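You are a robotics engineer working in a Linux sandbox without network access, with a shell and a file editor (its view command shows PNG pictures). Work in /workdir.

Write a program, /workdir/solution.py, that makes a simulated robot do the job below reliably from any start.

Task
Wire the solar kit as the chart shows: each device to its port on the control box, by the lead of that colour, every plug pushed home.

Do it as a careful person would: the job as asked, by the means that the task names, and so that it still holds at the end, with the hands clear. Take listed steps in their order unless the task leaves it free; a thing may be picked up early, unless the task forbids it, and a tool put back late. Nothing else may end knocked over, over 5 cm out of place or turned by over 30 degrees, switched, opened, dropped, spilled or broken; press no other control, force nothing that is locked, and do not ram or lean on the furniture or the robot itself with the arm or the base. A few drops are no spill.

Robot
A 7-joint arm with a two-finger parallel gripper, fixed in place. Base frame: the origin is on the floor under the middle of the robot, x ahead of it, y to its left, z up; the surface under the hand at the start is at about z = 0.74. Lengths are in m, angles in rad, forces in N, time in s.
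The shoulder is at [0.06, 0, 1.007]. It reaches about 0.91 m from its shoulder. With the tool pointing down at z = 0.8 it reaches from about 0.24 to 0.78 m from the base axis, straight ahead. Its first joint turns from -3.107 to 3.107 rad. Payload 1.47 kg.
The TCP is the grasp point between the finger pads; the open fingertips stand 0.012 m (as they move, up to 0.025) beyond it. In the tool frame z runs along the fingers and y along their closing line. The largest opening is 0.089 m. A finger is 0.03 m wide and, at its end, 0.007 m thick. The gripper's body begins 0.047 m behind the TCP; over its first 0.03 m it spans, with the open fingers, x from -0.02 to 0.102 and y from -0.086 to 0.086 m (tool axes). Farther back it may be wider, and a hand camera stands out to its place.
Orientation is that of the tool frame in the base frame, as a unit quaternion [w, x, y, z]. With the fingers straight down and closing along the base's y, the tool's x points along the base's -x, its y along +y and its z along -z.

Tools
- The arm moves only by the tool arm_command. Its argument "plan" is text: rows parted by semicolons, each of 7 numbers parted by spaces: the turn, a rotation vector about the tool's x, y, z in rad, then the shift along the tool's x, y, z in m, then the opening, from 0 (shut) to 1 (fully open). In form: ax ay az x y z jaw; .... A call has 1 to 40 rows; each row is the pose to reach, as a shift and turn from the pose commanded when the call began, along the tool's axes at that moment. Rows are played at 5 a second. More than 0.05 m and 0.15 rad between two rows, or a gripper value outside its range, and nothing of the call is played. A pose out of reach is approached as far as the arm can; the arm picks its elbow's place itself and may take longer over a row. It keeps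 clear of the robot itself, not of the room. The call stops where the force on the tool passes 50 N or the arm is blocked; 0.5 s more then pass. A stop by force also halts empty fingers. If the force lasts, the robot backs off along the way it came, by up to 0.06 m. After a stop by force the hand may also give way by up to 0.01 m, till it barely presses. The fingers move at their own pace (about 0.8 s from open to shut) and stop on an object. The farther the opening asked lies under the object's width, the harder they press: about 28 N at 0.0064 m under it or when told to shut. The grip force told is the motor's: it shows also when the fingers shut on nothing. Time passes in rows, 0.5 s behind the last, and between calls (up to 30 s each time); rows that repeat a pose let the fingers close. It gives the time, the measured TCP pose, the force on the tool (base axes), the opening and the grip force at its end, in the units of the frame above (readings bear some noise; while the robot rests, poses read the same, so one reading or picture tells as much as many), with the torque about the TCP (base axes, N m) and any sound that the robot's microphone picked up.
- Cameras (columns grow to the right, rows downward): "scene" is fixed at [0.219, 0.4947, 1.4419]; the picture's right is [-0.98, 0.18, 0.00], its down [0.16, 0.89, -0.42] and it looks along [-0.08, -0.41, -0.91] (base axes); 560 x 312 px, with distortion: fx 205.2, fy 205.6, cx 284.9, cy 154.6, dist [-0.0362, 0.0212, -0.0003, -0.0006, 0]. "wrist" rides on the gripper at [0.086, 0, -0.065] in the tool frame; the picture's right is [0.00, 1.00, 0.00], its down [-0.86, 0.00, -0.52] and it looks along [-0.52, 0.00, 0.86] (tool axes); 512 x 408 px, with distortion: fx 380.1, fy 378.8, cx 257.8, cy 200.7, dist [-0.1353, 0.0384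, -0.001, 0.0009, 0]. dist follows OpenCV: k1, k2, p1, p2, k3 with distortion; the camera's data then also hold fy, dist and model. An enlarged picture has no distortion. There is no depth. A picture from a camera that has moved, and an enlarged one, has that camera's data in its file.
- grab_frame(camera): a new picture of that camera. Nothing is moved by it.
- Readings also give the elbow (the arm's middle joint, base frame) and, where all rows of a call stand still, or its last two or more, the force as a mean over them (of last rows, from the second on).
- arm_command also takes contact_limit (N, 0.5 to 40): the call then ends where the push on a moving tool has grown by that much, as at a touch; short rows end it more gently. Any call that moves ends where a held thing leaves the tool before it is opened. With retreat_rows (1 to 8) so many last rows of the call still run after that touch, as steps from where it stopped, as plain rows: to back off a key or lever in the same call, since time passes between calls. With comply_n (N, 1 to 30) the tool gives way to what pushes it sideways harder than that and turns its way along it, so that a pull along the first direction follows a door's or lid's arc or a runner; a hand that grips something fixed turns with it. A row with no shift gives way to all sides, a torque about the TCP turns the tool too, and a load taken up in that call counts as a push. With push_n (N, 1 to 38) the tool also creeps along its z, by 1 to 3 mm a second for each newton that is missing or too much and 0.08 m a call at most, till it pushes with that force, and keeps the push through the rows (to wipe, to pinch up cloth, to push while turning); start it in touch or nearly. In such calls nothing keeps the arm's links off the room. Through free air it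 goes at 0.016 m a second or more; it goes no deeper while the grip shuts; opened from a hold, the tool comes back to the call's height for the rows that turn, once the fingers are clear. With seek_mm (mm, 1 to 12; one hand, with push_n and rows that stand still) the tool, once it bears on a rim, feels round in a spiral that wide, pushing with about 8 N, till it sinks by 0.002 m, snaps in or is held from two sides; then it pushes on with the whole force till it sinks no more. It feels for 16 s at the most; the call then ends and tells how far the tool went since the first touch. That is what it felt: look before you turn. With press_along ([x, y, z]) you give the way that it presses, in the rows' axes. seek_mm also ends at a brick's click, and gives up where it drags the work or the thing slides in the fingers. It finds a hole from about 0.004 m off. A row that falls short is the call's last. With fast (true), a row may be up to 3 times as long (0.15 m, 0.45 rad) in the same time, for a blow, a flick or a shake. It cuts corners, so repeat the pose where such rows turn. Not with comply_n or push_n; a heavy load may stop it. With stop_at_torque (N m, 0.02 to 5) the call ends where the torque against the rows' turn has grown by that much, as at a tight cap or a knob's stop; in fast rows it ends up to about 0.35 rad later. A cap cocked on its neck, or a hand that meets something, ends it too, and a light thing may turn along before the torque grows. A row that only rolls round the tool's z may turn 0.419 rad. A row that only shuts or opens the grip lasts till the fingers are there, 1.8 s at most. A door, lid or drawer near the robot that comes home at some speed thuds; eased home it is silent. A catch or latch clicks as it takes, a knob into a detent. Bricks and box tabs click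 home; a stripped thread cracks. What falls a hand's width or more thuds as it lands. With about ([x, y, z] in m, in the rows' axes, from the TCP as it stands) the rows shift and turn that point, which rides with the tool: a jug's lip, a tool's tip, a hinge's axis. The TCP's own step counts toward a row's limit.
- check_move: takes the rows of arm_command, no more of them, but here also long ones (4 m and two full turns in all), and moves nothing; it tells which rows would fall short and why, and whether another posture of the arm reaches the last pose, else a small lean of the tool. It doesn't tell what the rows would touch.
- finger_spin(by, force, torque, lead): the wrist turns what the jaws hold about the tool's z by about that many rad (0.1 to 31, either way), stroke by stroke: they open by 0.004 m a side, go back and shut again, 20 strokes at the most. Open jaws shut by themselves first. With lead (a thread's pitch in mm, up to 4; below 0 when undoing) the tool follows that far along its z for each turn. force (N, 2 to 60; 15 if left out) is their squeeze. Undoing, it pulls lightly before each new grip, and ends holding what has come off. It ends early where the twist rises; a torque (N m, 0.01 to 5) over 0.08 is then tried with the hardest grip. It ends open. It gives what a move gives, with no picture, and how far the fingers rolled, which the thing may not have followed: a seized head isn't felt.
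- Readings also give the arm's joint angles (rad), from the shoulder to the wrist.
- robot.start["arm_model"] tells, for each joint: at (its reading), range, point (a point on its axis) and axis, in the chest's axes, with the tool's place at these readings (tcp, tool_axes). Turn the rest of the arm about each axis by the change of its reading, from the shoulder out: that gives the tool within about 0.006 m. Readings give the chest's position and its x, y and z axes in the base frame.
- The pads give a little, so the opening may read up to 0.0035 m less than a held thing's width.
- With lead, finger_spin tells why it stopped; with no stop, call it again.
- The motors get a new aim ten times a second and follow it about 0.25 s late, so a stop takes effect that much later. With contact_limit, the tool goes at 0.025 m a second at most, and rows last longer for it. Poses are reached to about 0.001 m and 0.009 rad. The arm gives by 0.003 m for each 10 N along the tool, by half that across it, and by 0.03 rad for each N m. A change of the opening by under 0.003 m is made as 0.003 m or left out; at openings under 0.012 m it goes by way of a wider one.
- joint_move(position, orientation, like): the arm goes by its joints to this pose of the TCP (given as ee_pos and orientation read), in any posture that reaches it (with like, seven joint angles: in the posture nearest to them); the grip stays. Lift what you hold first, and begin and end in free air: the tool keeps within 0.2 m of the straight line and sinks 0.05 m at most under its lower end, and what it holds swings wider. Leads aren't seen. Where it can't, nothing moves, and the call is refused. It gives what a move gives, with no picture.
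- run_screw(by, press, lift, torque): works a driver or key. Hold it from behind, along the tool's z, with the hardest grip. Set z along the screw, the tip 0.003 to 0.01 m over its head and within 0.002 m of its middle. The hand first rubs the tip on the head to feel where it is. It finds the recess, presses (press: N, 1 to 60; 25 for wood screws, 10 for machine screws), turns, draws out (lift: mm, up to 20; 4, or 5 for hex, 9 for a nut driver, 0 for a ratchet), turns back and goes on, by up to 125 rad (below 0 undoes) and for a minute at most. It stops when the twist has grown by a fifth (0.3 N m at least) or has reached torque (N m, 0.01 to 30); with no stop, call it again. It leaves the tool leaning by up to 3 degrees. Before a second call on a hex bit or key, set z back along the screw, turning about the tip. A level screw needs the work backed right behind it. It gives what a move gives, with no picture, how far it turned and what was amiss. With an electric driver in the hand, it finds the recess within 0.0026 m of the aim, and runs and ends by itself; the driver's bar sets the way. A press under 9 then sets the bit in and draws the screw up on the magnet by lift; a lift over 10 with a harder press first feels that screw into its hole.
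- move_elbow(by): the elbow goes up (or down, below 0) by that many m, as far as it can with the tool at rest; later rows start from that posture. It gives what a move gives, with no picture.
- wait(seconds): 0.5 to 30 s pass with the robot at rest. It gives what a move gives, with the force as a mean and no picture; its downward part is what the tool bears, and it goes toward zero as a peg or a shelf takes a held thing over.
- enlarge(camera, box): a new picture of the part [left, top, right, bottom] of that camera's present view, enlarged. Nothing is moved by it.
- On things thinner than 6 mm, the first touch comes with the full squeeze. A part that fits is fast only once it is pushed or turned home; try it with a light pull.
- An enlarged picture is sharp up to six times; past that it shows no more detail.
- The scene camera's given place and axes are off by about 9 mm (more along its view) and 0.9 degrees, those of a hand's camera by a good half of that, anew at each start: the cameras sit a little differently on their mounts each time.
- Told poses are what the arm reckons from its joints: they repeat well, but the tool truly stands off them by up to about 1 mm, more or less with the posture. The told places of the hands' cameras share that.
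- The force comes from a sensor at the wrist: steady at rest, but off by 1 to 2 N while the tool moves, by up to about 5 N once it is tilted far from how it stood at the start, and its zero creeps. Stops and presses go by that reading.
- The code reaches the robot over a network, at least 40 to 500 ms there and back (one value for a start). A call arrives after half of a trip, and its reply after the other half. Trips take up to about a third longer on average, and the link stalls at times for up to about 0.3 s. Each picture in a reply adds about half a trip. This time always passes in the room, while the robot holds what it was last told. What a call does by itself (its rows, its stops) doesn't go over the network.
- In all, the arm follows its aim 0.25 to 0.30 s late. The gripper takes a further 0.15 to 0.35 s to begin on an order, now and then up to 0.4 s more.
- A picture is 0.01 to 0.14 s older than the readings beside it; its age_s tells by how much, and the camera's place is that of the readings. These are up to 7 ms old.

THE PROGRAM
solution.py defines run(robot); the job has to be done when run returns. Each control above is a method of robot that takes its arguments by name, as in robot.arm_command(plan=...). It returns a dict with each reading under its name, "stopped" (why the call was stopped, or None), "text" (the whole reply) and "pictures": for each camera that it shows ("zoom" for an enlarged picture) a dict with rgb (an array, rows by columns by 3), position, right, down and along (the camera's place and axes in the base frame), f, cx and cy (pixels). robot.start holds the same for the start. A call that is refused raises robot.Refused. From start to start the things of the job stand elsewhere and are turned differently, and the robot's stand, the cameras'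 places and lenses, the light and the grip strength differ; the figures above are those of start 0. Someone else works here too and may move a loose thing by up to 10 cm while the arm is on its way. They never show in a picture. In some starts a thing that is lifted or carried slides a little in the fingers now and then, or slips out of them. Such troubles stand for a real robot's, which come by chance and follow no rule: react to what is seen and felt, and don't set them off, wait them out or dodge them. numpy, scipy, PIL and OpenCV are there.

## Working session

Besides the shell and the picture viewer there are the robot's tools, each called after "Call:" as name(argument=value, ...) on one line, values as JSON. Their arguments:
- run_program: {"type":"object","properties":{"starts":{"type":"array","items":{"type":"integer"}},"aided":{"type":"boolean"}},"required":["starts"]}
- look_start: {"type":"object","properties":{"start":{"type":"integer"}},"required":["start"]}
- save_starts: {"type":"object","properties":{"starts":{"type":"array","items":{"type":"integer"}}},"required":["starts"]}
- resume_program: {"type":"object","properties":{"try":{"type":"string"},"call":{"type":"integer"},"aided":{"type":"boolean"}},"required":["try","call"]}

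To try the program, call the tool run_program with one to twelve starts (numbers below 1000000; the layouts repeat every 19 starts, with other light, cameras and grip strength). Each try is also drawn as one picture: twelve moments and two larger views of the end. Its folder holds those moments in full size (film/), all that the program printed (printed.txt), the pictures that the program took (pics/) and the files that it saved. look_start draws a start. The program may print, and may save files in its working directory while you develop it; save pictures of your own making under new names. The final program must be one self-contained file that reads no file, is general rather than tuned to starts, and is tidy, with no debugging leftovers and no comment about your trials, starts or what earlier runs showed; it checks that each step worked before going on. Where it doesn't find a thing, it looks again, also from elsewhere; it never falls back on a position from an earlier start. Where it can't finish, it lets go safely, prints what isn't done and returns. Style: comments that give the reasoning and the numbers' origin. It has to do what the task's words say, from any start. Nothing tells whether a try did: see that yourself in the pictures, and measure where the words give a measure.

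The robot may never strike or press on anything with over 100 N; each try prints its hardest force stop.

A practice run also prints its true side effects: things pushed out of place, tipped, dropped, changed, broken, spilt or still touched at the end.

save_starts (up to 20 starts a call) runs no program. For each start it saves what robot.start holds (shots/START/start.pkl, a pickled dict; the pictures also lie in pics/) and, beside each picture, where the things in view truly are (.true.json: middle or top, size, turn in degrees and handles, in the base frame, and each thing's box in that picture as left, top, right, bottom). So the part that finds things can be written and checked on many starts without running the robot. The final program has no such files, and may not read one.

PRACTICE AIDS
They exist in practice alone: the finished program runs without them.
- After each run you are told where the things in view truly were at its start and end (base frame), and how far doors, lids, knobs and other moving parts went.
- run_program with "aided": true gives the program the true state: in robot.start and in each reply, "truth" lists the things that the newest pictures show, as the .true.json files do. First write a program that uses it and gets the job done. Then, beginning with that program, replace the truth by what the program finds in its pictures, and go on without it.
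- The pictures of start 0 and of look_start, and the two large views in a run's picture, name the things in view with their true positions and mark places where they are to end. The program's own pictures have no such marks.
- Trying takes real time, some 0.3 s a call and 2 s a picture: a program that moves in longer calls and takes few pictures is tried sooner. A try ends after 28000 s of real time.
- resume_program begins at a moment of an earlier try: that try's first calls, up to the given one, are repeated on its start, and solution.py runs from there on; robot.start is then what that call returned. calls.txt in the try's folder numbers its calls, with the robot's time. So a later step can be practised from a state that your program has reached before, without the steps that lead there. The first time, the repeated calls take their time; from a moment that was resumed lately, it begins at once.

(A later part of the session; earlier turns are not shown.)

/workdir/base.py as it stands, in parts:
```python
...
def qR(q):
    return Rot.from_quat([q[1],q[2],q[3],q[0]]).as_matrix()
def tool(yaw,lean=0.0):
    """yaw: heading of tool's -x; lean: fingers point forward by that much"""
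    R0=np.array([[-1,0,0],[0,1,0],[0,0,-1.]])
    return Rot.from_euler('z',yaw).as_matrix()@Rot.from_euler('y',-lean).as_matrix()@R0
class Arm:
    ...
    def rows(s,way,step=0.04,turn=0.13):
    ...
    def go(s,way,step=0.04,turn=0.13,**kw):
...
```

Call:
run_program(starts=[0], aided=true)

```text
start 0: the program ran to its end; ended at 16 s after 20 calls; force stops 0; side effects: none; picture: runs/003_start0/film.png
truly, at the start (base frame, m): yellow lead middle [0.465, 0.361, 0.742]; yellow plug middle [0.433, 0.226, 0.747], turned 176.0 degrees; yellow plug middle [0.477, 0.222, 0.747], turned 176.0 degrees; red lead middle [0.416, -0.225, 0.743]; red plug middle [0.327, -0.114, 0.747], turned 29.0 degrees; red plug middle [0.368, -0.096, 0.747], turned 32.0 degrees; blue lead middle [0.269, 0.205, 0.742]; blue plug middle [0.293, 0.068, 0.746], turned -161.0 degrees; blue plug middle [0.335, 0.083, 0.746], turned -161.0 degrees; green lead middle [0.491, 0.258, 0.743]; green plug middle [0.411, 0.145, 0.746], turned -168.0 degrees; green plug middle [0.455, 0.155, 0.746], turned -168.0 degrees; white lead middle [0.373, -0.1, 0.743]; white plug middle [0.385, 0.038, 0.745], turned -14.0 degrees; white plug middle [0.429, 0.027, 0.745], turned -14.0 degrees; control box middle [0.613, 0.119, 0.793], turned -99.0 degrees
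truly, at the end (base frame, m): yellow lead middle [0.465, 0.361, 0.742]; red lead middle [0.416, -0.225, 0.743]; red plug middle [0.327, -0.114, 0.747], turned 29.0 degrees; red plug middle [0.368, -0.096, 0.747], turned 32.0 degrees; blue lead middle [0.269, 0.205, 0.742]; white lead middle [0.373, -0.1, 0.743]; control box middle [0.613, 0.119, 0.793], turned -99.0 degrees
w': -99.0, 'tilt': 0, 'foot_top_z': [0.74, 0.845]}]
['Refused', '__class__', '__delattr__', '__dict__', '__dir__', '__doc__', '__eq__', '__firstlineno__', '__format__', '__ge__', '__getattr__', '__getattribute__', '__getstate__', '__gt__', '__hash__', '__init__', '__init_subclass__', '__le__', '__lt__', '__module__', '__ne__', '__new__', '__reduce__', '__reduce_ex__', '__repr__', '__setattr__', '__sizeof__', '__static_attributes__', '__str__', '__subclasshook__', '__weakref__', '_answer', '_n', 'start']
err [ 0.3 -1.4  0.9] [ 0.0016 -0.0017 -0.0023] pics [] t 4.0 q [1.721, 0.497, -0.918, 1.972, 0.19, 0.634, -2.374] F [0.3, 0.0, -0.2]
t: 4.0
ee_pos: [0.4603, 0.4186, 0.8809]
orientation: [0.175, -0.001, 0.985, -0.001]
ft_force: [0.3, 0.0, -0.2]
ft_torque: [0.0, 0.04, 0.01]
opening: 0.0888
finger_force: 0.1
joint angles: [1.721, 0.497, -0.918, 1.972, 0.19, 0.634, -2.374]
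elbow: [0.0758, 0.1723, 1.2489]
joints allow a turn about the tool's z of: [5.934, -0.873]
chest position: [0.0001, -0.0, 1.0069]
chest axes: [[1.0, 0.0, 0.0], [0.0, 1.0, 0.0], [0.0, 0.0, 1.0]]
dict_keys(['stopped', 'text', 't', 'ee_pos', 'orientation', 'ft_force', 'ft_torque', 'opening', 'finger_force', 'joint angles', 'elbow', "joints allow a turn about the tool's z of", 'chest position', 'chest axes', 'truth', 'pictures'])
taken dict_keys(['stopped', 'text', 'taken', 'truth', 'pictures'])
2.51 times; it has an f, cx and cy of its own {'position': array([0.3562, 0.4189, 0.9119]), 'right': array([ 0.   ,  1.   , -0.002]), 'down': array([0.6264, 0.0016, 0.7795]), 'along': array([ 0.7795, -0.0013, -0.6264]), 'f': 953.4, 'cx': 260.9, 'cy': 258.1, 'age_s': 0.05, 'rgb': (410, 512, 3)}
err [-0.1  0.6  0.6] [ 0.0016 -0.002  -0.0023] pics [] t 6.5 q [2.025, 0.154, -1.361, 2.377, -0.161, 0.464, -2.325] F [0.5, 0.0, 0.0]
err [-0.3  0.5  0.4] [-0.0007  0.0003 -0.0039] pics [] t 8.5 q [2.721, 0.297, -2.351, 2.669, 0.23, 0.361, -2.965] F [0.2, -0.2, -0.2]
err [ 0.5 70.4 -0.1] [ 0.0155 -0.002   0.0074] pics [] t 10.2 q [3.058, 0.284, -2.988, 2.742, 0.009, 0.33, -3.067] F [0.4, 0.0, 0.0]
err [ 1.200e+00  1.807e+02 -1.000e-01] [0.0303 0.0003 0.0109] pics [] t 11.4 q [3.039, 0.283, -2.993, 2.74, -0.016, 0.333, -3.065] F [0.3, -0.1, 0.0]
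err [  0.8 284.   -0.4] [0.03   0.0003 0.0089] pics [] t 13.3 q [3.051, 0.283, -3.026, 2.742, -0.021, 0.332, -3.081] F [0.4, -0.2, -0.1]
err [  8.9 287.1 -11.2] [ 0.0398 -0.0023 -0.0018] pics [] t 16.2 q [2.299, 0.49, -1.513, 2.128, -0.136, 0.548, -2.122] F [1.1, -0.6, -0.3]
```

```bash
cd /workdir; ls runs/003_start0 runs/003_start0/*/; cat runs/003_start0/calls.txt | cut -c1-200; head -c 1500 runs/003_start0/printed.txt
```

```text
runs/003_start0:
calls.txt
film
film.png
g0.pkl
g1.pkl
g2.pkl
g3.pkl
g4.pkl
g5.pkl
gc.pkl
pics
printed.txt
solution.py
z0.pkl
z1.pkl
z2.pkl
z3.pkl
z4.pkl
z5.pkl

runs/003_start0/film/:
00_0s.png
01_0s.png
02_7s.png
03_7s.png
04_7s.png
05_7s.png
06_12s.png
07_12s.png
08_12s.png
09_12s.png
10_16s.png
11_16s.png

runs/003_start0/pics/:
000_scene.json
000_scene.png
000_wrist.json
000_wrist.png
002_wrist.json
002_wrist.png
003_zoom.json
003_zoom.png
006_wrist.json
006_wrist.png
007_zoom.json
007_zoom.png
009_wrist.json
009_wrist.png
010_zoom.json
010_zoom.png
012_wrist.json
012_wrist.png
013_zoom.json
013_zoom.png
015_wrist.json
015_wrist.png
016_zoom.json
016_zoom.png
019_wrist.json
019_wrist.png
020_zoom.json
020_zoom.png
022_wrist.json
022_wrist.png
1 4.0 s arm_command
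2 4.1 s grab_frame
3 4.3 s enlarge
4 6.5 s arm_command
5 6.6 s grab_frame
6 6.8 s enlarge
7 8.5 s arm_command
8 8.6 s grab_frame
9 8.7 s enlarge
10 10.2 s arm_command
11 10.3 s grab_frame
12 10.5 s enlarge
13 11.4 s arm_command
14 11.4 s grab_frame
15 11.6 s enlarge
16 13.3 s arm_command
17 13.4 s grab_frame
18 13.5 s enlarge
19 16.2 s arm_command
20 16.3 s grab_frame
[{'name': 'yellow lead', 'centre': [0.465, 0.361, 0.742], 'corners': [[0.434, 0.247, 0.746], [0.479, 0.244, 0.746], [0.49, 0.458, 0.742], [0.456, 0.461, 0.742]], 'top_z': 0.746}, {'name': 'yellow plug', 'centre': [0.433, 0.226, 0.747], 'size': [0.013, 0.013, 0.048], 'yaw': 176.0, 'tilt': 90, 'foot_top_z': [0.74, 0.753]}, {'name': 'yellow plug', 'centre': [0.477, 0.222, 0.747], 'size': [0.013, 0.013, 0.048], 'yaw': 176.0, 'tilt': 90, 'foot_top_z': [0.74, 0.753]}, {'name': 'red lead', 'centre': [0.416, -0.225, 0.743], 'corners': [[0.338, -0.133, 0.747], [0.449, -0.321, 0.742], [0.476, -0.305, 0.742], [0.38, -0.115, 0.748]], 'top_z': 0.748}, {'name': 'red plug', 'centre': [0.327, -0.114, 0.747], 'size': [0.013, 0.013, 0.048], 'yaw': 29.0, 'tilt': 89, 'foot_top_z': [0.739, 0.754]}, {'name': 'red plug', 'centre': [0.368, -0.096, 0.747], 'size': [0.013, 0.013, 0.048], 'yaw': 32.0, 'tilt': 88, 'foot_top_z': [0.739, 0.755]}, {'name': 'blue lead', 'centre': [0.269, 0.205, 0.742], 'corners': [[0.221, 0.293, 0.742], [0.286, 0.089, 0.746], [0.328, 0.103, 0.746], [0.253, 0.304, 0.742]], 'top_z': 0.746}, {'name': 'blue plug', 'centre': [0.293, 0.068, 0.746], 'size': [0.013, 0.013, 0.048], 'yaw': -161.0, 'tilt': 90, 'foot_top_z': [0.74, 0.753]}, {'name': 'blue plug', 'centre': [0.335, 0.083, 0.746], 'size': [0.013, 0.013, 0.048], 'yaw': -161.0, 'tilt': 90, 'foot_top_z': [0.74, 0.753]}, {'name': 'green lead', 'centre': [0.491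, 0.258, 0.743], 'corners': [[0.406, 0.171, 0.746], [0.407, 0.167, 
```

View /workdir/runs/003_start0/film.png

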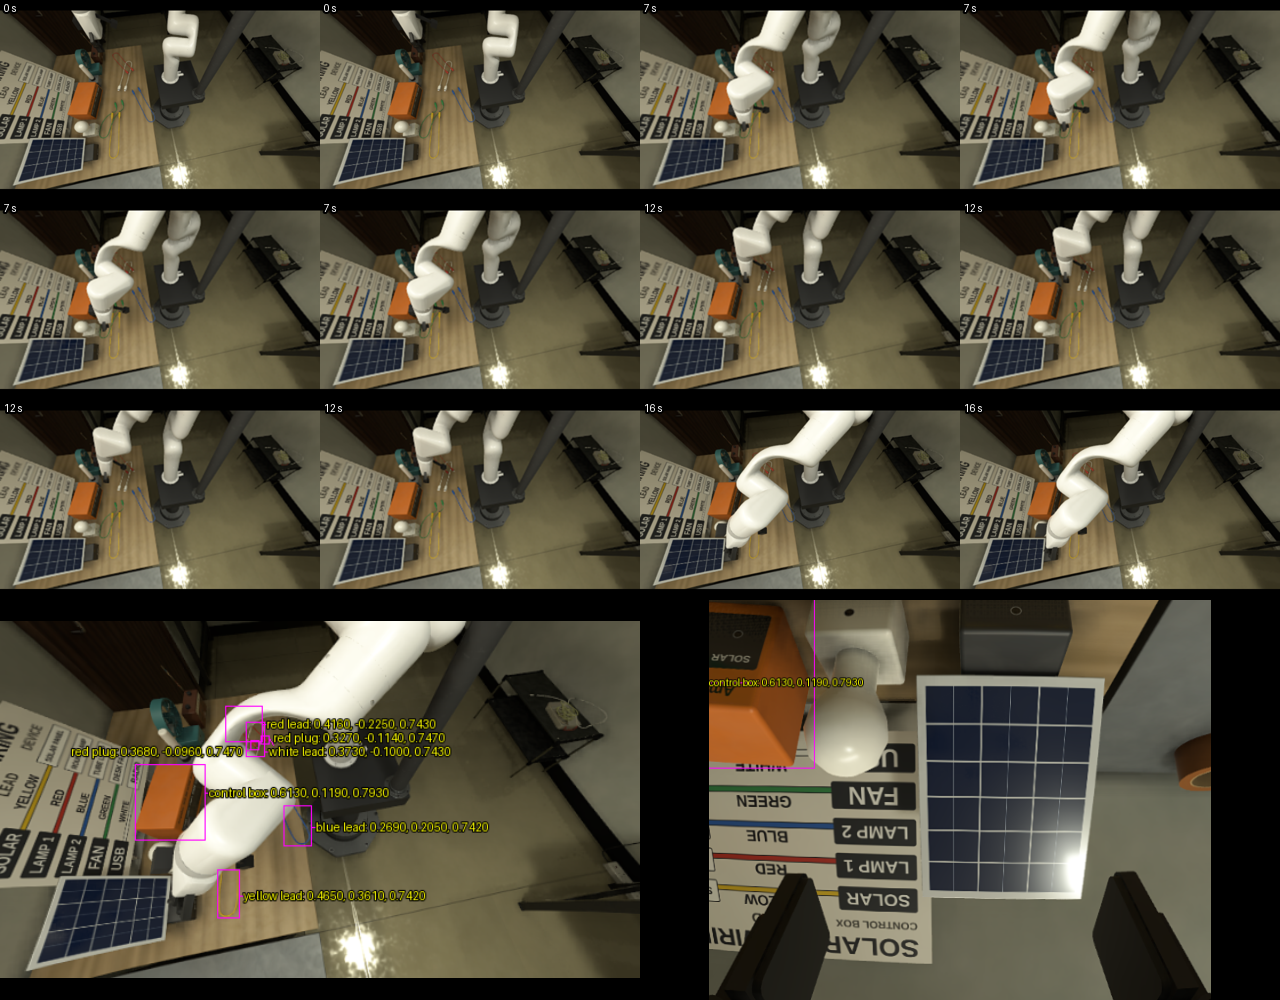

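```bash
cd /workdir; cat > cat_im.py <<'E'
import sys, cv2, numpy as np
out=sys.argv[1]; nc=int(sys.argv[2]); fs=sys.argv[3:]
ims=[cv2.imread(f) for f in fs]
H=max(i.shape[0] for i in ims); W=max(i.shape[1] for i in ims)
g=[]
for f,i in zip(fs,ims):
    c=np.zeros((H,W,3),np.uint8); c[:i.shape[0],:i.shape[1]]=i
    cv2.putText(c,f.split('/')[-1][:-4],(4,14),0,0.5,(0,255,255),1); g.append(c)
while len(g)%nc: g.append(np.zeros((H,W,3),np.uint8))
cv2.imwrite(out,np.vstack([np.hstack(g[k:k+nc]) for k in range(0,len(g),nc)]))
E
cd runs/003_start0/pics; python3 /workdir/cat_im.py /workdir/v/a.png 3 002_wrist.png 006_wrist.png 009_wrist.png 003_zoom.png 007_zoom.png 010_zoom.png 012_wrist.png 013_zoom.png
```

```text
(no output)
```

View /workdir/v/a.png

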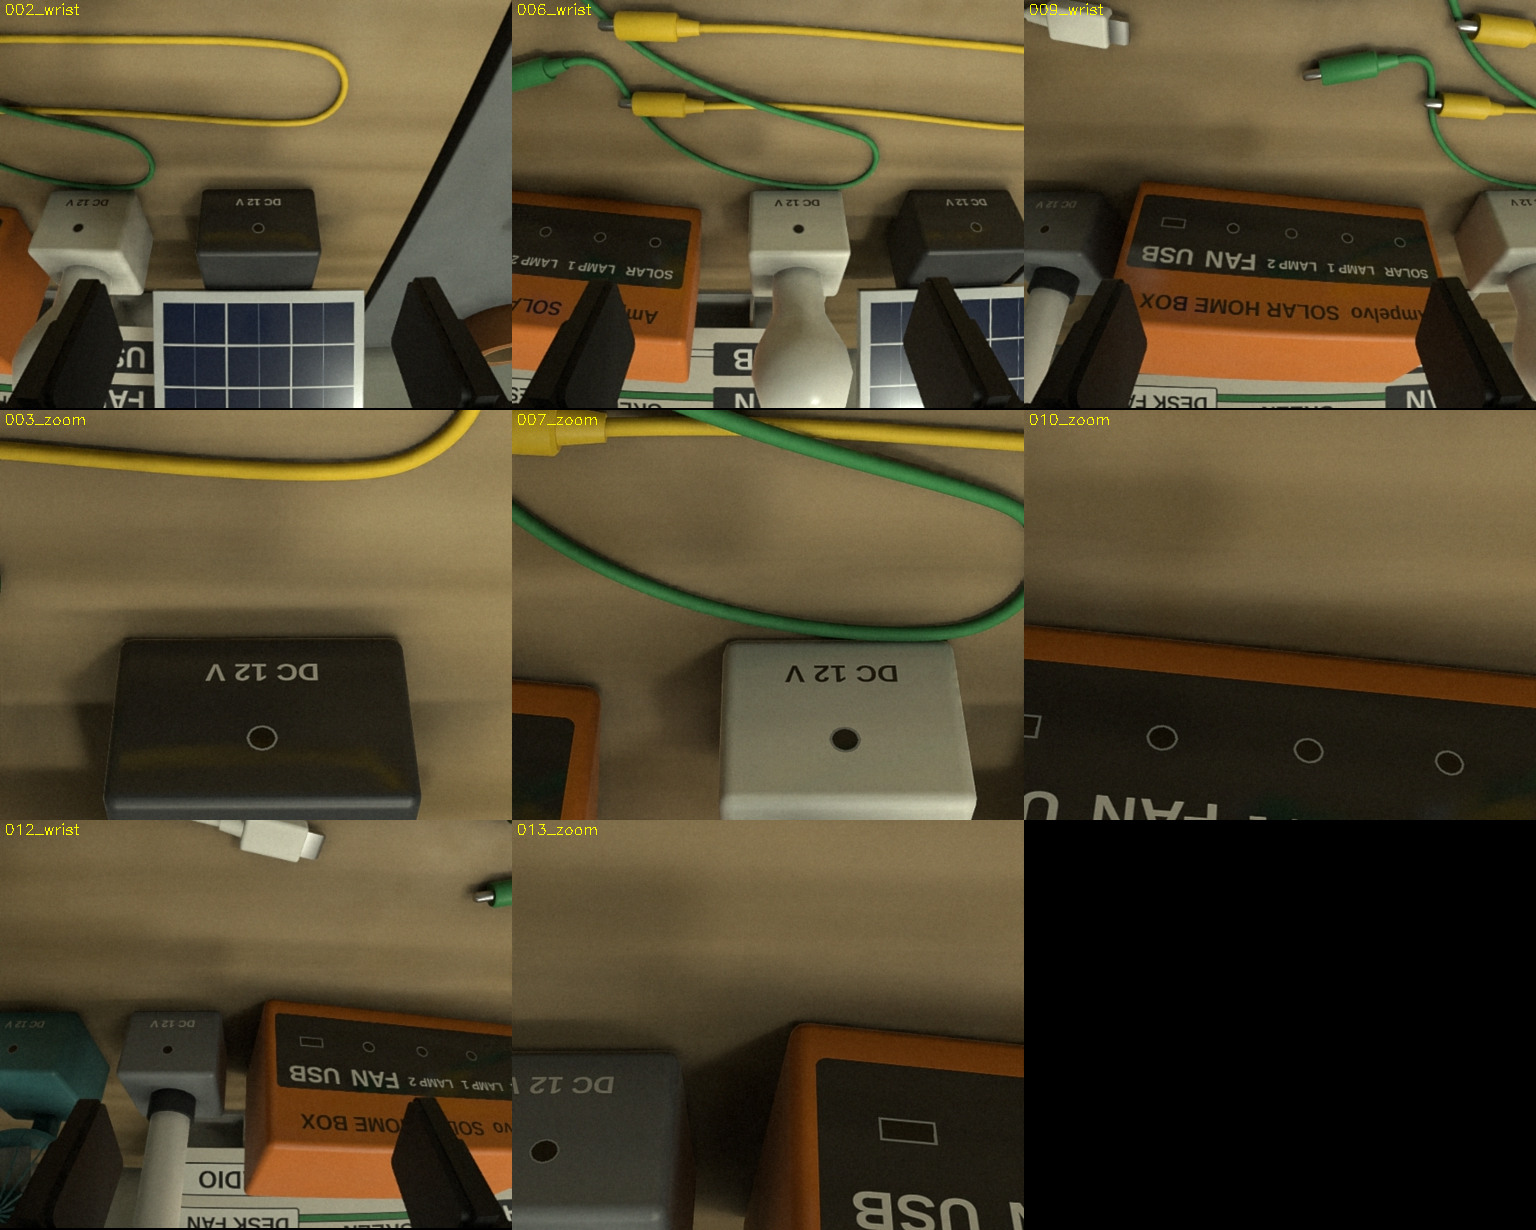

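```bash
cd /workdir; cat > kin.py <<'E'
import numpy as np, pickle
from scipy.spatial.transform import Rotation as Rot
from base import tool,qR
class Kin:
    def __init__(s,start):
        m=start['arm_model']; s.at=np.array(m['at']); s.lim=np.array(m['range']); 
        c=np.array(start['chest position'])
        s.pt=np.array(m['point'])+c; s.ax=np.array(m['axis']); s.ax/=np.linalg.norm(s.ax,axis=1)[:,None]
        s.tcp=np.array(m['tcp'])+c; s.R0=np.array(m['tool_axes']).T
    def fk(s,q,full=False):
        R=np.eye(3); t=np.zeros(3); P=[];A=[]
        for i in range(7):
            p=R@s.pt[i]+t; a=R@s.ax[i]; P.append(p);A.append(a)
            Ri=cv2.Rodrigues(a*(q[i]-s.at[i]))[0]
            R=Ri@R; t=Ri@(t-p)+p
        p=R@s.tcp+t; R=R@s.R0
        if not full: return p,R
        P=np.array(P);A=np.array(A)
        return p,R,np.vstack([np.cross(A,p-P).T,A.T]),P
    def ik(s,p,R,q,n=60):
        q=np.array(q,float)
        for _ in range(n):
            p0,R0,J,P=s.fk(q,True)
            e=np.r_[p-p0,cv2.Rodrigues(R@R0.T)[0].ravel()]
            if np.abs(e).max()<1e-5: return q
            d=J.T@np.linalg.solve(J@J.T+1e-5*np.eye(6),e)
            q+=d*min(1,0.3/np.abs(d).max())
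        return None
    def selfmotion(s,p,R,q,step=0.05,n=300):
        out=[q]; prev=None
        for _ in range(n):
            J=s.fk(q,True)[2]; v=np.linalg.svd(J)[2][-1]
            if prev is not None and v@prev<0: v=-v
            prev=v; q=s.ik(p,R,q+step*v); out.append(q)
        return np.array(out)
import cv2
if __name__=='__main__':
    st=pickle.load(open('shots/0/start.pkl','rb')); k=Kin(st)
    np.set_printoptions(precision=3,suppress=True,linewidth=150)
    print(k.fk([1.721, 0.497, -0.918, 1.972, 0.19, 0.634, -2.374]))
    print(k.fk(np.zeros(7),True)[3],k.fk(np.zeros(7)))
    for pos in ((0.55,0.1,0.79),(0.55,-0.25,0.79),(0.35,0,0.76)):
        p=np.array(pos);R=tool(0,0.1)
        q=k.ik(p,R,[0,0,0,1.5,0,1.5,-3.1]); print(pos)
        for qq in k.selfmotion(p,R,q,0.1,150)[::5]: print(qq,k.fk(qq,True)[3][3])
E
python3 kin.py
```

```text
(array([0.461, 0.419, 0.881]), array([[-0.939, -0.001,  0.345],
       [-0.001,  1.   , -0.001],
       [-0.345, -0.001, -0.939]]))
[[ 0.06   0.     1.007]
 [ 0.06   0.     1.007]
 [ 0.06   0.     1.3  ]
 [ 0.113  0.     1.3  ]
 [ 0.035 -0.     1.642]
 [ 0.035 -0.     1.642]
 [-0.041 -0.     1.739]] (array([-0.041,  0.   ,  1.889]), array([[-1.,  0., -0.],
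       [-0., -1.,  0.],
       [-0.,  0.,  1.]]))
(0.55, 0.1, 0.79)
[ 0.111  0.327  0.093  2.218 -0.103  0.502 -2.856] [0.202 0.021 1.268]
[ 0.422  0.333 -0.212  2.218  0.097  0.502 -3.   ] [0.196 0.049 1.267]
[ 0.722  0.375 -0.508  2.21   0.311  0.524 -3.153] [0.19  0.08  1.263]
[ 0.994  0.464 -0.783  2.191  0.554  0.581 -3.323] [0.181 0.118 1.252]
[ 1.214  0.619 -1.027  2.162  0.822  0.696 -3.498] [0.169 0.164 1.23 ]
[ 1.364  0.849 -1.236  2.131  1.085  0.887 -3.646] [0.156 0.216 1.188]
[ 1.444  1.136 -1.412  2.109  1.319  1.142 -3.739] [0.146 0.261 1.123]
[ 1.468  1.449 -1.57   2.099  1.525  1.428 -3.776] [0.142 0.284 1.042]
[ 1.444  1.765 -1.725  2.103  1.723  1.72  -3.763] [0.148 0.28  0.958]
[ 1.37   2.066 -1.896  2.118  1.933  1.995 -3.701] [0.162 0.25  0.882]
[ 1.233  2.325 -2.096  2.144  2.168  2.227 -3.587] [0.18  0.203 0.825]
[ 1.03   2.516 -2.333  2.174  2.42   2.391 -3.435] [0.196 0.153 0.791]
[ 0.773  2.633 -2.598  2.198  2.667  2.487 -3.268] [0.209 0.108 0.773]
[ 0.487  2.694 -2.88   2.213  2.9    2.536 -3.103] [0.219 0.069 0.765]
[ 0.188  2.71  -3.17   2.218  3.125  2.552 -2.943] [0.227 0.033 0.763]
[-0.109  2.687 -3.457  2.214  3.352  2.54  -2.779] [ 0.234 -0.003  0.766]
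[-0.39   2.619 -3.732  2.2    3.594  2.494 -2.608] [ 0.242 -0.043  0.775]
[-0.636  2.492 -3.987  2.175  3.852  2.397 -2.433] [ 0.248 -0.09   0.795]
[-0.829  2.293 -4.212  2.145  4.111  2.231 -2.275] [ 0.254 -0.143  0.832]
[-0.957  2.029 -4.405  2.119  4.349  1.997 -2.16 ] [ 0.256 -0.192  0.891]
[-1.026  1.726 -4.571  2.103  4.56   1.721 -2.098] [ 0.255 -0.222  0.969]
[-1.045  1.409 -4.726  2.1    4.758  1.429 -2.085] [ 0.251 -0.224  1.053]
[-1.017  1.097 -4.885  2.109  4.964  1.143 -2.121] [ 0.244 -0.198  1.132]
[-0.928  0.813 -5.069  2.131  5.195  0.89  -2.213] [ 0.235 -0.151  1.195]
[-0.766  0.59  -5.288  2.162  5.452  0.701 -2.357] [ 0.225 -0.098  1.234]
[-0.532  0.444 -5.546  2.189  5.707  0.588 -2.523] [ 0.217 -0.051  1.255]
[-0.251  0.364 -5.832  2.208  5.937  0.53  -2.682] [ 0.21  -0.015  1.264]
[ 0.053  0.33  -6.133  2.217  6.143  0.504 -2.829] [0.204 0.016 1.267]
[ 0.364  0.33  -6.438  2.218  6.342  0.5   -2.973] [0.198 0.044 1.267]
[ 0.667  0.364 -6.737  2.212  6.553  0.518 -3.123] [0.191 0.074 1.264]
[ 0.946  0.443 -7.017  2.195  6.79   0.567 -3.29 ] [0.183 0.11  1.255]
(0.55, -0.25, 0.79)
[-0.275  0.47  -0.216  1.997  0.25   0.609 -3.806] [ 0.229 -0.059  1.245]
[-0.562  0.46   0.082  2.003  0.019  0.592 -3.647] [ 0.212 -0.091  1.246]
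[-0.843  0.491  0.374  1.999 -0.219  0.605 -3.483] [ 0.195 -0.123  1.242]
[-1.103  0.569  0.654  1.983 -0.475  0.655 -3.311] [ 0.176 -0.158  1.231]
[-1.321  0.707  0.913  1.957 -0.747  0.758 -3.14 ] [ 0.153 -0.198  1.209]
[-1.481  0.912  1.149  1.927 -1.019  0.929 -2.995] [ 0.13  -0.24   1.169]
[-1.574  1.173  1.36   1.903 -1.271  1.16  -2.898] [ 0.111 -0.275  1.11 ]
[-1.606  1.463  1.555  1.892 -1.502  1.426 -2.856] [ 0.102 -0.293  1.037]
[-1.582  1.759  1.748  1.895 -1.724  1.7   -2.865] [ 0.108 -0.29   0.961]
[-1.502  2.036  1.955  1.91  -1.955  1.957 -2.925] [ 0.127 -0.267  0.893]
[-1.357  2.269  2.188  1.935 -2.201  2.17  -3.033] [ 0.154 -0.229  0.842]
[-1.15   2.436  2.449  1.963 -2.456  2.322 -3.178] [ 0.181 -0.188  0.81 ]
[-0.899  2.536  2.727  1.986 -2.709  2.414 -3.339] [ 0.205 -0.148  0.793]
[-0.626  2.581  3.014  2.    -2.955  2.46  -3.506] [ 0.226 -0.112  0.786]
[-0.347  2.58   3.3    2.002 -3.202  2.469 -3.676] [ 0.245 -0.076  0.787]
[-0.078  2.532  3.579  1.994 -3.457  2.441 -3.851] [ 0.265 -0.038  0.794]
[ 0.166  2.43   3.846  1.973 -3.724  2.366 -4.026] [0.284 0.003 0.811]
[ 0.368  2.264  4.094  1.945 -3.995  2.23  -4.188] [0.304 0.048 0.843]
[ 0.512  2.035  4.319  1.917 -4.254  2.028 -4.315] [0.32  0.09  0.894]
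[ 0.594  1.76   4.522  1.898 -4.492  1.778 -4.39 ] [0.329 0.119 0.961]
[ 0.621  1.466  4.714  1.891 -4.716  1.506 -4.415] [0.328 0.127 1.038]
[ 0.592  1.173  4.911  1.898 -4.942  1.236 -4.388] [0.316 0.11  1.111]
[ 0.5    0.909  5.128  1.918 -5.183  0.995 -4.31 ] [0.297 0.075 1.17 ]
[ 0.336  0.7    5.376  1.946 -5.439  0.81  -4.183] [0.275 0.031 1.21 ]
[ 0.11   0.562  5.65   1.973 -5.694  0.691 -4.031] [ 0.254 -0.01   1.232]
[-0.156  0.487  5.941  1.992 -5.935  0.625 -3.873] [ 0.236 -0.046  1.243]
[-0.441  0.459  6.239  2.002 -6.166  0.596 -3.715] [ 0.219 -0.078  1.246]
[-0.726  0.473  6.535  2.002 -6.4    0.596 -3.554] [ 0.202 -0.109  1.245]
[-0.997  0.529  6.821  1.991 -6.648  0.628 -3.385] [ 0.184 -0.142  1.237]
[-1.235  0.64   7.09   1.969 -6.914  0.707 -3.211] [ 0.163 -0.18   1.22 ]
[-1.421  0.817  7.336  1.939 -7.189  0.848 -3.051] [ 0.14  -0.222  1.188]
(0.35, 0, 0.76)
[ 0.005 -0.118 -0.005  2.97  -0.003  0.189 -3.139] [ 0.078 -0.     1.304]
[ 0.292 -0.123 -0.347  2.967 -0.19   0.193 -3.012] [ 0.078 -0.013  1.304]
[ 0.574 -0.139 -0.685  2.958 -0.385  0.207 -2.879] [ 0.078 -0.028  1.303]
[ 0.842 -0.177 -1.01   2.941 -0.601  0.236 -2.728] [ 0.077 -0.047  1.3  ]
[ 1.071 -0.261 -1.297  2.912 -0.859  0.303 -2.546] [ 0.075 -0.078  1.294]
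[ 1.213 -0.453 -1.487  2.872 -1.146  0.467 -2.349] [ 0.066 -0.135  1.272]
[ 1.256 -0.761 -1.556  2.843 -1.368  0.747 -2.225] [ 0.048 -0.208  1.22 ]
[ 1.263 -1.107 -1.578  2.833 -1.517  1.07  -2.181] [ 0.031 -0.266  1.138]
[ 1.257 -1.461 -1.591  2.833 -1.639  1.402 -2.183] [ 0.02  -0.293  1.038]
[ 1.244 -1.813 -1.61   2.842 -1.763  1.731 -2.22 ] [ 0.019 -0.286  0.935]
[ 1.215 -2.158 -1.649  2.86  -1.913  2.046 -2.298] [ 0.025 -0.245  0.841]
[ 1.148 -2.472 -1.74   2.889 -2.118  2.32  -2.432] [ 0.036 -0.181  0.772]
[ 1.006 -2.703 -1.929  2.923 -2.377  2.505 -2.613] [ 0.044 -0.117  0.734]
[ 0.783 -2.832 -2.211  2.949 -2.626  2.597 -2.788] [ 0.048 -0.072  0.718]
[ 0.515 -2.895 -2.537  2.962 -2.836  2.638 -2.933] [ 0.049 -0.041  0.712]
[ 0.224 -2.923 -2.879  2.969 -3.015  2.654 -3.056] [ 0.05  -0.016  0.71 ]
[-0.073 -2.928 -3.227  2.97  -3.182  2.657 -3.169] [0.05  0.005 0.709]
[-0.368 -2.913 -3.572  2.967 -3.353  2.648 -3.286] [0.049 0.028 0.711]
[-0.65  -2.87  -3.909  2.957 -3.546  2.622 -3.418] [0.049 0.055 0.715]
[-0.9   -2.779 -4.218  2.938 -3.775  2.561 -3.578] [0.046 0.092 0.724]
[-1.086 -2.603 -4.46   2.907 -4.037  2.427 -3.762] [0.04  0.147 0.749]
[-1.188 -2.324 -4.597  2.874 -4.274  2.193 -3.925] [0.03  0.214 0.802]
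[-1.231 -1.99  -4.657  2.85  -4.449  1.894 -4.029] [0.021 0.269 0.885]
[-1.251 -1.64  -4.683  2.837 -4.583  1.57  -4.085] [0.018 0.294 0.985]
[-1.26  -1.287 -4.698  2.832 -4.703  1.238 -4.106] [0.024 0.284 1.088]
[-1.261 -0.936 -4.714  2.836 -4.833  0.909 -4.088] [0.038 0.241 1.181]
[-1.242 -0.601 -4.751  2.855 -5.012  0.599 -4.009] [0.057 0.172 1.25 ]
[-1.157 -0.341 -4.873  2.892 -5.276  0.37  -3.84 ] [0.071 0.103 1.286]
[-0.965 -0.211 -5.12   2.928 -5.557  0.263 -3.643] [0.076 0.061 1.298]
[-0.712 -0.155 -5.431  2.951 -5.793  0.219 -3.477] [0.078 0.037 1.302]
[-0.436 -0.13  -5.763  2.964 -5.997  0.199 -3.337] [0.078 0.021 1.303]
```

```bash
cd /workdir; python3 - <<'E'
src=open('kin.py').read()
src=src[src.index('class Kin'):src.index('import cv2')]
open('kin_part.py','w').write(src)
E
cat > ex2.py <<'E'
def quat(R):
    q=Rot.from_matrix(R).as_quat(); return [float(v) for v in (q[3],q[0],q[1],q[2])]
def run(robot):
    np.set_printoptions(precision=3,suppress=True,linewidth=150)
    a=Arm(robot); k=Kin(robot.start); T0=time.time()
    def jm(p,R,q0):
        q=k.ik(np.array(p),R,q0)
        try:
            r=robot.joint_move(position=[float(v) for v in p],orientation=quat(R),like=[float(v) for v in q])
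        except robot.Refused as e:
            print('refused',e); return
        a.last=r; a.p=np.array(p); a.R=R
        print('JM want',q,'got',r['joint angles'],'t',r['t'],'err',(np.array(r['ee_pos'])-p)*1000,Rot.from_matrix(R.T@qR(r['orientation'])).as_rotvec(),'real %.1f'%(time.time()-T0), r['stopped'])
        return r
    r=jm((0.42,0.0,0.95),tool(0,0.1),robot.start['joint angles']); print(r['text'])
    for p,y in (((0.42,0.1,0.9),0),((0.42,0.3,0.9),0),((0.42,0.1,0.9),0),((0.42,-0.1,0.9),0),((0.42,-0.25,0.9),0),((0.42,0.1,0.9),0),((0.42,0.1,0.9),-1.5),((0.42,0.1,0.9),0),((0.42,0.1,0.9),0.5)):
        q=np.array(a.last['joint angles'])
        for pp,RR,_ in a.rows([(p,tool(y,0.1),1)],0.01,0.03): q=k.ik(pp,RR,q)
        a.go([(p,tool(y,0.1),1)]); print('   minnorm',q,'real %.1f'%(time.time()-T0))
    print(robot.check_move(plan='0 0 -1.5 0 0 0 1')['text'])
    jm((0.42,0.1,0.9),tool(0,0.1),[1.3,-0.8,-0.9,2.3,-0.6,1.2,-2.5])
    jm((0.42,0.1,0.85),tool(0,0.1),a.last['joint angles'])
    jm((0.42,0.0,0.8),tool(0,0.1),a.last['joint angles'])
    jm((0.42,0.0,0.79),tool(0,0.1),a.last['joint angles'])
    jm((0.42,0.0,0.95),tool(0,0.1),a.last['joint angles'])
    jm((0.42,0.0,0.95),tool(0,0.1),[-1.3,-0.8,1.5,2.6,1.3,0.9,2.3])
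    r=robot.move_elbow(by=-0.05); print(r['text'])
    for i in range(3):
        robot.grab_frame(camera='wrist'); print('real %.1f'%(time.time()-T0))
    z=robot.enlarge(camera='wrist',box=[0,0,512,408]); print(z['text'],'real %.1f'%(time.time()-T0))
    z=robot.enlarge(camera='wrist',box=[0,0,100,400]); print(z['text'],z['pictures']['zoom']['rgb'].shape,'real %.1f'%(time.time()-T0))
    z=robot.enlarge(camera='scene',box=[0,0,280,156]); print(z['text'],z['pictures']['zoom']['rgb'].shape,'real %.1f'%(time.time()-T0))
    r=robot.wait(seconds=10); print('real %.1f'%(time.time()-T0))
E
cat base.py kin_part.py ex2.py > solution.py
```

```text
(no output)
```

Call:
run_program(starts=[0])

```text
start 0: the program ran to its end; ended at 48 s after 25 calls; force stops 0; side effects: none; picture: runs/004_start0/film.png
truly, at the start (base frame, m): yellow lead middle [0.465, 0.361, 0.742]; yellow plug middle [0.433, 0.226, 0.747], turned 176.0 degrees; yellow plug middle [0.477, 0.222, 0.747], turned 176.0 degrees; red lead middle [0.416, -0.225, 0.743]; red plug middle [0.327, -0.114, 0.747], turned 29.0 degrees; red plug middle [0.368, -0.096, 0.747], turned 32.0 degrees; blue lead middle [0.269, 0.205, 0.742]; blue plug middle [0.293, 0.068, 0.746], turned -161.0 degrees; blue plug middle [0.335, 0.083, 0.746], turned -161.0 degrees; green lead middle [0.491, 0.258, 0.743]; green plug middle [0.411, 0.145, 0.746], turned -168.0 degrees; green plug middle [0.455, 0.155, 0.746], turned -168.0 degrees; white lead middle [0.373, -0.1, 0.743]; white plug middle [0.385, 0.038, 0.745], turned -14.0 degrees; white plug middle [0.429, 0.027, 0.745], turned -14.0 degrees; control box middle [0.613, 0.119, 0.793], turned -99.0 degrees
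truly, at the end (base frame, m): yellow lead middle [0.465, 0.361, 0.742]; yellow plug middle [0.433, 0.226, 0.747], turned 176.0 degrees; yellow plug middle [0.477, 0.222, 0.747], turned 176.0 degrees; red lead middle [0.416, -0.225, 0.743]; red plug middle [0.327, -0.114, 0.747], turned 29.0 degrees; red plug middle [0.368, -0.096, 0.747], turned 32.0 degrees; blue lead middle [0.269, 0.205, 0.742]; blue plug middle [0.293, 0.068, 0.746], turned -161.0 degrees; blue plug middle [0.335, 0.083, 0.746], turned -161.0 degrees; green lead middle [0.491, 0.258, 0.743]; green plug middle [0.411, 0.145, 0.746], turned -168.0 degrees; green plug middle [0.455, 0.155, 0.746], turned -168.0 degrees; white lead middle [0.373, -0.1, 0.743]; white plug middle [0.385, 0.038, 0.745], turned -14.0 degrees; white plug middle [0.429, 0.027, 0.745], turned -14.0 degrees; control box middle [0.613, 0.119, 0.793], turned -99.0 degrees
0.747  0.99  -2.288] real 6.4
err [ 0.3  0.2 -0.4] [-0.004 -0.004 -0.001] pics [] t 17.8 q [1.248, -0.339, -0.892, 2.454, -0.436, 0.983, -0.993] F [0.1, 0.3, 0.1]
   minnorm [ 1.255 -0.343 -0.898  2.452 -0.437  0.988 -0.994] real 8.3
err [0.1 0.1 0.2] [ 0.004 -0.    -0.002] pics [] t 20.9 q [1.436, -0.646, -1.087, 2.527, -0.747, 0.991, -2.288] F [0.4, -0.4, 0.4]
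   minnorm [ 1.431 -0.645 -1.086  2.529 -0.744  0.989 -2.29 ] real 9.9
err [ 0.1 -0.4  0.1] [0.005 0.    0.   ] pics [] t 22.3 q [1.506, -0.778, -1.157, 2.519, -0.831, 1.054, -2.742] F [0.5, 0.0, 0.0]
   minnorm [ 1.502 -0.774 -1.156  2.519 -0.823  1.048 -2.747] real 10.7
would fall short: row 1 (row 1: joint 2, 7 at its end (1 is at the shoulder); short by 0.002 m and 0.785 rad; another posture of the arm reaches the last pose)
JM want [ 1.374 -0.589 -1.042  2.536 -0.683  0.948 -2.336] got [1.351, -0.567, -1.021, 2.538, -0.661, 0.937, -2.353] t 23.7 err [-0.1 -0.2  0.4] [ 0.006 -0.002 -0.002] real 11.6 None
JM want [ 1.433 -0.443 -1.181  2.602 -0.68   0.734 -2.356] got [1.429, -0.436, -1.175, 2.601, -0.674, 0.735, -2.363] t 24.8 err [ 0.  -0.1  0.1] [ 0.006 -0.    -0.006] real 12.2 None
JM want [ 1.356 -0.416 -1.468  2.672 -0.821  0.564 -2.551] got [1.354, -0.415, -1.468, 2.672, -0.824, 0.564, -2.543] t 25.9 err [-0.3 -0.  -0.1] [ 0.002 -0.002  0.004] real 12.8 None
JM want [ 1.43  -0.386 -1.553  2.674 -0.826  0.517 -2.547] got [1.435, -0.387, -1.559, 2.672, -0.827, 0.518, -2.545] t 26.9 err [ 0.4 -0.6 -0.3] [ 0.    -0.     0.002] real 13.5 None
JM want [ 1.028 -0.72  -0.896  2.495 -0.636  1.124 -2.62 ] got [1.009, -0.707, -0.881, 2.496, -0.62, 1.115, -2.632] t 28.5 err [-0.1 -0.3  0.9] [ 0.    -0.002  0.   ] real 14.3 None
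JM want [-1.2   -0.884  0.996  2.473  0.794  1.251  2.489] got [-1.169, -0.85, 0.979, 2.478, 0.766, 1.223, 2.512] t 35.1 err [-0.2 -0.2  0. ] [-0.002 -0.002  0.002] real 17.6 None
t: 36.2
ee_pos: [0.4197, -0.0003, 0.95]
orientation: [0.051, 0.0, 0.999, 0.001]
ft_force: [0.2, -0.1, -0.1]
ft_torque: [0.01, 0.03, 0.0]
opening: 0.0888
finger_force: 0.1
joint angles: [-1.326, -1.044, 1.038, 2.456, 0.918, 1.386, 2.386]
elbow: [0.0459, 0.2441, 1.1771]
chest position: [0.0001, -0.0, 1.0069]
chest axes: [[1.0, 0.0, 0.0], [0.0, 1.0, 0.0], [0.0, 0.0, 1.0]]
real 18.9
real 19.3
real 19.8
0.91 times; it has an f, cx and cy of its own real 20.1
0.93 times; it has an f, cx and cy of its own (410, 512, 3) real 20.5
1.98 times; it has an f, cx and cy of its own (312, 560, 3) real 20.9
real 25.2
```

```bash
cd /workdir; cat $(ls -d runs/* | tail -1)/printed.txt
```

```text
JM want [ 1.237 -0.925 -1.012  2.468 -0.828  1.285 -2.46 ] got [1.211, -0.895, -1.0, 2.473, -0.808, 1.262, -2.477] t 1.2 err [-0.4 -0.3 -0.4] [ 0.004 -0.    -0.   ] real 0.6 None
t: 1.2
ee_pos: [0.4196, -0.0003, 0.9496]
orientation: [0.05, 0.0, 0.999, -0.002]
ft_force: [0.2, 0.6, -0.1]
ft_torque: [-0.07, 0.02, 0.0]
opening: 0.0888
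finger_force: 0.1
joint angles: [1.211, -0.895, -1.0, 2.473, -0.808, 1.262, -2.477]
elbow: [0.0268, -0.2127, 1.2119]
chest position: [0.0001, -0.0, 1.0069]
chest axes: [[1.0, 0.0, 0.0], [0.0, 1.0, 0.0], [0.0, 0.0, 1.0]]
err [ 0.   0.5 -0.1] [ 0.004 -0.002 -0.   ] pics [] t 2.5 q [1.47, -0.679, -1.11, 2.522, -0.784, 1.019, -2.257] F [-0.1, 0.4, 0.0]
   minnorm [ 1.468 -0.686 -1.111  2.523 -0.785  1.019 -2.259] real 1.2
err [ 0.6 -1.2 -0.4] [ 0.002 -0.004 -0.   ] pics [] t 5.0 q [2.447, -0.218, -1.691, 2.222, -0.386, 0.855, -2.147] F [-0.2, -0.1, -0.2]
   minnorm [ 2.451 -0.22  -1.692  2.219 -0.383  0.857 -2.147] real 2.3
err [ 0.9 -0.9 -0.2] [-0.    -0.004 -0.002] pics [] t 6.7 q [1.442, -0.66, -1.096, 2.527, -0.761, 0.995, -2.281] F [0.2, -0.1, 0.3]
   minnorm [ 1.447 -0.662 -1.097  2.527 -0.761  1.001 -2.277] real 3.1
err [-0.1  0.5  0.2] [ 0.002 -0.002 -0.   ] pics [] t 9.1 q [1.038, -0.906, -1.192, 2.505, -0.93, 1.15, -2.709] F [0.1, -0.1, 0.0]
   minnorm [ 1.044 -0.917 -1.197  2.502 -0.937  1.159 -2.706] real 4.2
err [0.2 0.6 0. ] [ 0.    -0.002  0.   ] pics [] t 10.6 q [0.986, -0.965, -1.386, 2.267, -0.995, 1.218, -3.046] F [0.2, 0.1, 0.0]
   minnorm [ 0.986 -0.966 -1.385  2.266 -0.997  1.221 -3.045] real 4.9
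err [ 0.  -0.7 -0.2] [ 0.002 -0.002 -0.   ] pics [] t 13.9 q [1.435, -0.651, -1.089, 2.531, -0.754, 0.991, -2.283] F [0.0, 0.0, 0.1]
   minnorm [ 1.434 -0.648 -1.087  2.528 -0.747  0.99  -2.288] real 6.4
err [ 0.3  0.2 -0.4] [-0.004 -0.004 -0.001] pics [] t 17.8 q [1.248, -0.339, -0.892, 2.454, -0.436, 0.983, -0.993] F [0.1, 0.3, 0.1]
   minnorm [ 1.255 -0.343 -0.898  2.452 -0.437  0.988 -0.994] real 8.3
err [0.1 0.1 0.2] [ 0.004 -0.    -0.002] pics [] t 20.9 q [1.436, -0.646, -1.087, 2.527, -0.747, 0.991, -2.288] F [0.4, -0.4, 0.4]
   minnorm [ 1.431 -0.645 -1.086  2.529 -0.744  0.989 -2.29 ] real 9.9
err [ 0.1 -0.4  0.1] [0.005 0.    0.   ] pics [] t 22.3 q [1.506, -0.778, -1.157, 2.519, -0.831, 1.054, -2.742] F [0.5, 0.0, 0.0]
   minnorm [ 1.502 -0.774 -1.156  2.519 -0.823  1.048 -2.747] real 10.7
would fall short: row 1 (row 1: joint 2, 7 at its end (1 is at the shoulder); short by 0.002 m and 0.785 rad; another posture of the arm reaches the last pose)
JM want [ 1.374 -0.589 -1.042  2.536 -0.683  0.948 -2.336] got [1.351, -0.567, -1.021, 2.538, -0.661, 0.937, -2.353] t 23.7 err [-0.1 -0.2  0.4] [ 0.006 -0.002 -0.002] real 11.6 None
JM want [ 1.433 -0.443 -1.181  2.602 -0.68   0.734 -2.356] got [1.429, -0.436, -1.175, 2.601, -0.674, 0.735, -2.363] t 24.8 err [ 0.  -0.1  0.1] [ 0.006 -0.    -0.006] real 12.2 None
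JM want [ 1.356 -0.416 -1.468  2.672 -0.821  0.564 -2.551] got [1.354, -0.415, -1.468, 2.672, -0.824, 0.564, -2.543] t 25.9 err [-0.3 -0.  -0.1] [ 0.002 -0.002  0.004] real 12.8 None
JM want [ 1.43  -0.386 -1.553  2.674 -0.826  0.517 -2.547] got [1.435, -0.387, -1.559, 2.672, -0.827, 0.518, -2.545] t 26.9 err [ 0.4 -0.6 -0.3] [ 0.    -0.     0.002] real 13.5 None
JM want [ 1.028 -0.72  -0.896  2.495 -0.636  1.124 -2.62 ] got [1.009, -0.707, -0.881, 2.496, -0.62, 1.115, -2.632] t 28.5 err [-0.1 -0.3  0.9] [ 0.    -0.002  0.   ] real 14.3 None
JM want [-1.2   -0.884  0.996  2.473  0.794  1.251  2.489] got [-1.169, -0.85, 0.979, 2.478, 0.766, 1.223, 2.512] t 35.1 err [-0.2 -0.2  0. ] [-0.002 -0.002  0.002] real 17.6 None
t: 36.2
ee_pos: [0.4197, -0.0003, 0.95]
orientation: [0.051, 0.0, 0.999, 0.001]
ft_force: [0.2, -0.1, -0.1]
ft_torque: [0.01, 0.03, 0.0]
opening: 0.0888
finger_force: 0.1
joint angles: [-1.326, -1.044, 1.038, 2.456, 0.918, 1.386, 2.386]
elbow: [0.0459, 0.2441, 1.1771]
chest position: [0.0001, -0.0, 1.0069]
chest axes: [[1.0, 0.0, 0.0], [0.0, 1.0, 0.0], [0.0, 0.0, 1.0]]
real 18.9
real 19.3
real 19.8
0.91 times; it has an f, cx and cy of its own real 20.1
0.93 times; it has an f, cx and cy of its own (410, 512, 3) real 20.5
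1.98 times; it has an f, cx and cy of its own (312, 560, 3) real 20.9
real 25.2
```

```bash
cd /workdir; cat > cam_part.py <<'E'
class Pic:
    def __init__(s,d):
        s.rgb=d['rgb']; s.c=np.array(d['position'],float)
        M=np.array([d['right'],d['down'],d['along']],float).T
        U,_,V=np.linalg.svd(M); s.R=U@V
        s.K=np.array([[d['f'],0,d['cx']],[0,d.get('fy',d['f']),d['cy']],[0,0,1.]])
        s.dist=np.array(d.get('dist',np.zeros(5)),float)
    def rays(s,uv):
        uv=np.asarray(uv,float).reshape(-1,1,2)
        n=cv2.undistortPointsIter(uv,s.K,s.dist,None,None,(3,30,1e-9)).reshape(-1,2)
        return np.c_[n,np.ones(len(n))]@s.R.T
    def on_z(s,uv,z):
        r=s.rays(uv); return s.c+r*((z-s.c[2])/r[:,2])[:,None]
    def proj(s,P):
        P=np.asarray(P,float); C=(P-s.c)@s.R
        z=np.maximum(C[...,2],1e-6); x=C[...,0]/z;y=C[...,1]/z; r2=x*x+y*y
        k1,k2,p1,p2,k3=s.dist; g=1+r2*(k1+r2*(k2+r2*k3))
        xd=x*g+2*p1*x*y+p2*(r2+2*x*x); yd=y*g+p1*(r2+2*y*y)+2*p2*x*y
        return np.stack([s.K[0,0]*xd+s.K[0,2],s.K[1,1]*yd+s.K[1,2]],-1)
E
cat > t1.py <<'E'
import numpy as np,cv2,pickle
exec(open('cam_part.py').read())
np.set_printoptions(precision=3,suppress=True)
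for s,uv in ((0,(348,150)),(1,(1033-560,262)),(2,(1512-1120,176)),(3,(337,497-312)),(4,(933-560,528-312)),(10,(918-560,555-312)),(11,(1456-1120,463-312)),(13,(950-560,192)),(16,(657-560,503-312)),(17,(1390-1120,392-312)),(6,(97,233))):
    d=pickle.load(open(f'shots/{s}/start.pkl','rb')); p=Pic(d['pictures']['scene'])
    print(s,p.on_z([uv],0.75),p.c)
E
python3 t1.py
```

```text
0 [[-0.076  0.202  0.75 ]] [0.219 0.495 1.442]
1 [[-0.105  0.177  0.75 ]] [0.225 0.644 1.443]
2 [[-0.095  0.192  0.75 ]] [0.222 0.642 1.284]
3 [[-0.114  0.176  0.75 ]] [0.217 0.641 1.444]
4 [[-0.098  0.178  0.75 ]] [0.053 0.494 1.443]
10 [[-0.106  0.171  0.75 ]] [0.051 0.486 1.282]
11 [[-0.112  0.188  0.75 ]] [0.218 0.641 1.284]
13 [[-0.096  0.207  0.75 ]] [0.054 0.643 1.284]
16 [[-0.101  0.151  0.75 ]] [ 0.224 -0.492  1.285]
17 [[-0.098  0.16   0.75 ]] [0.397 0.498 1.441]
6 [[-0.107  0.186  0.75 ]] [ 0.404 -0.638  1.289]
```

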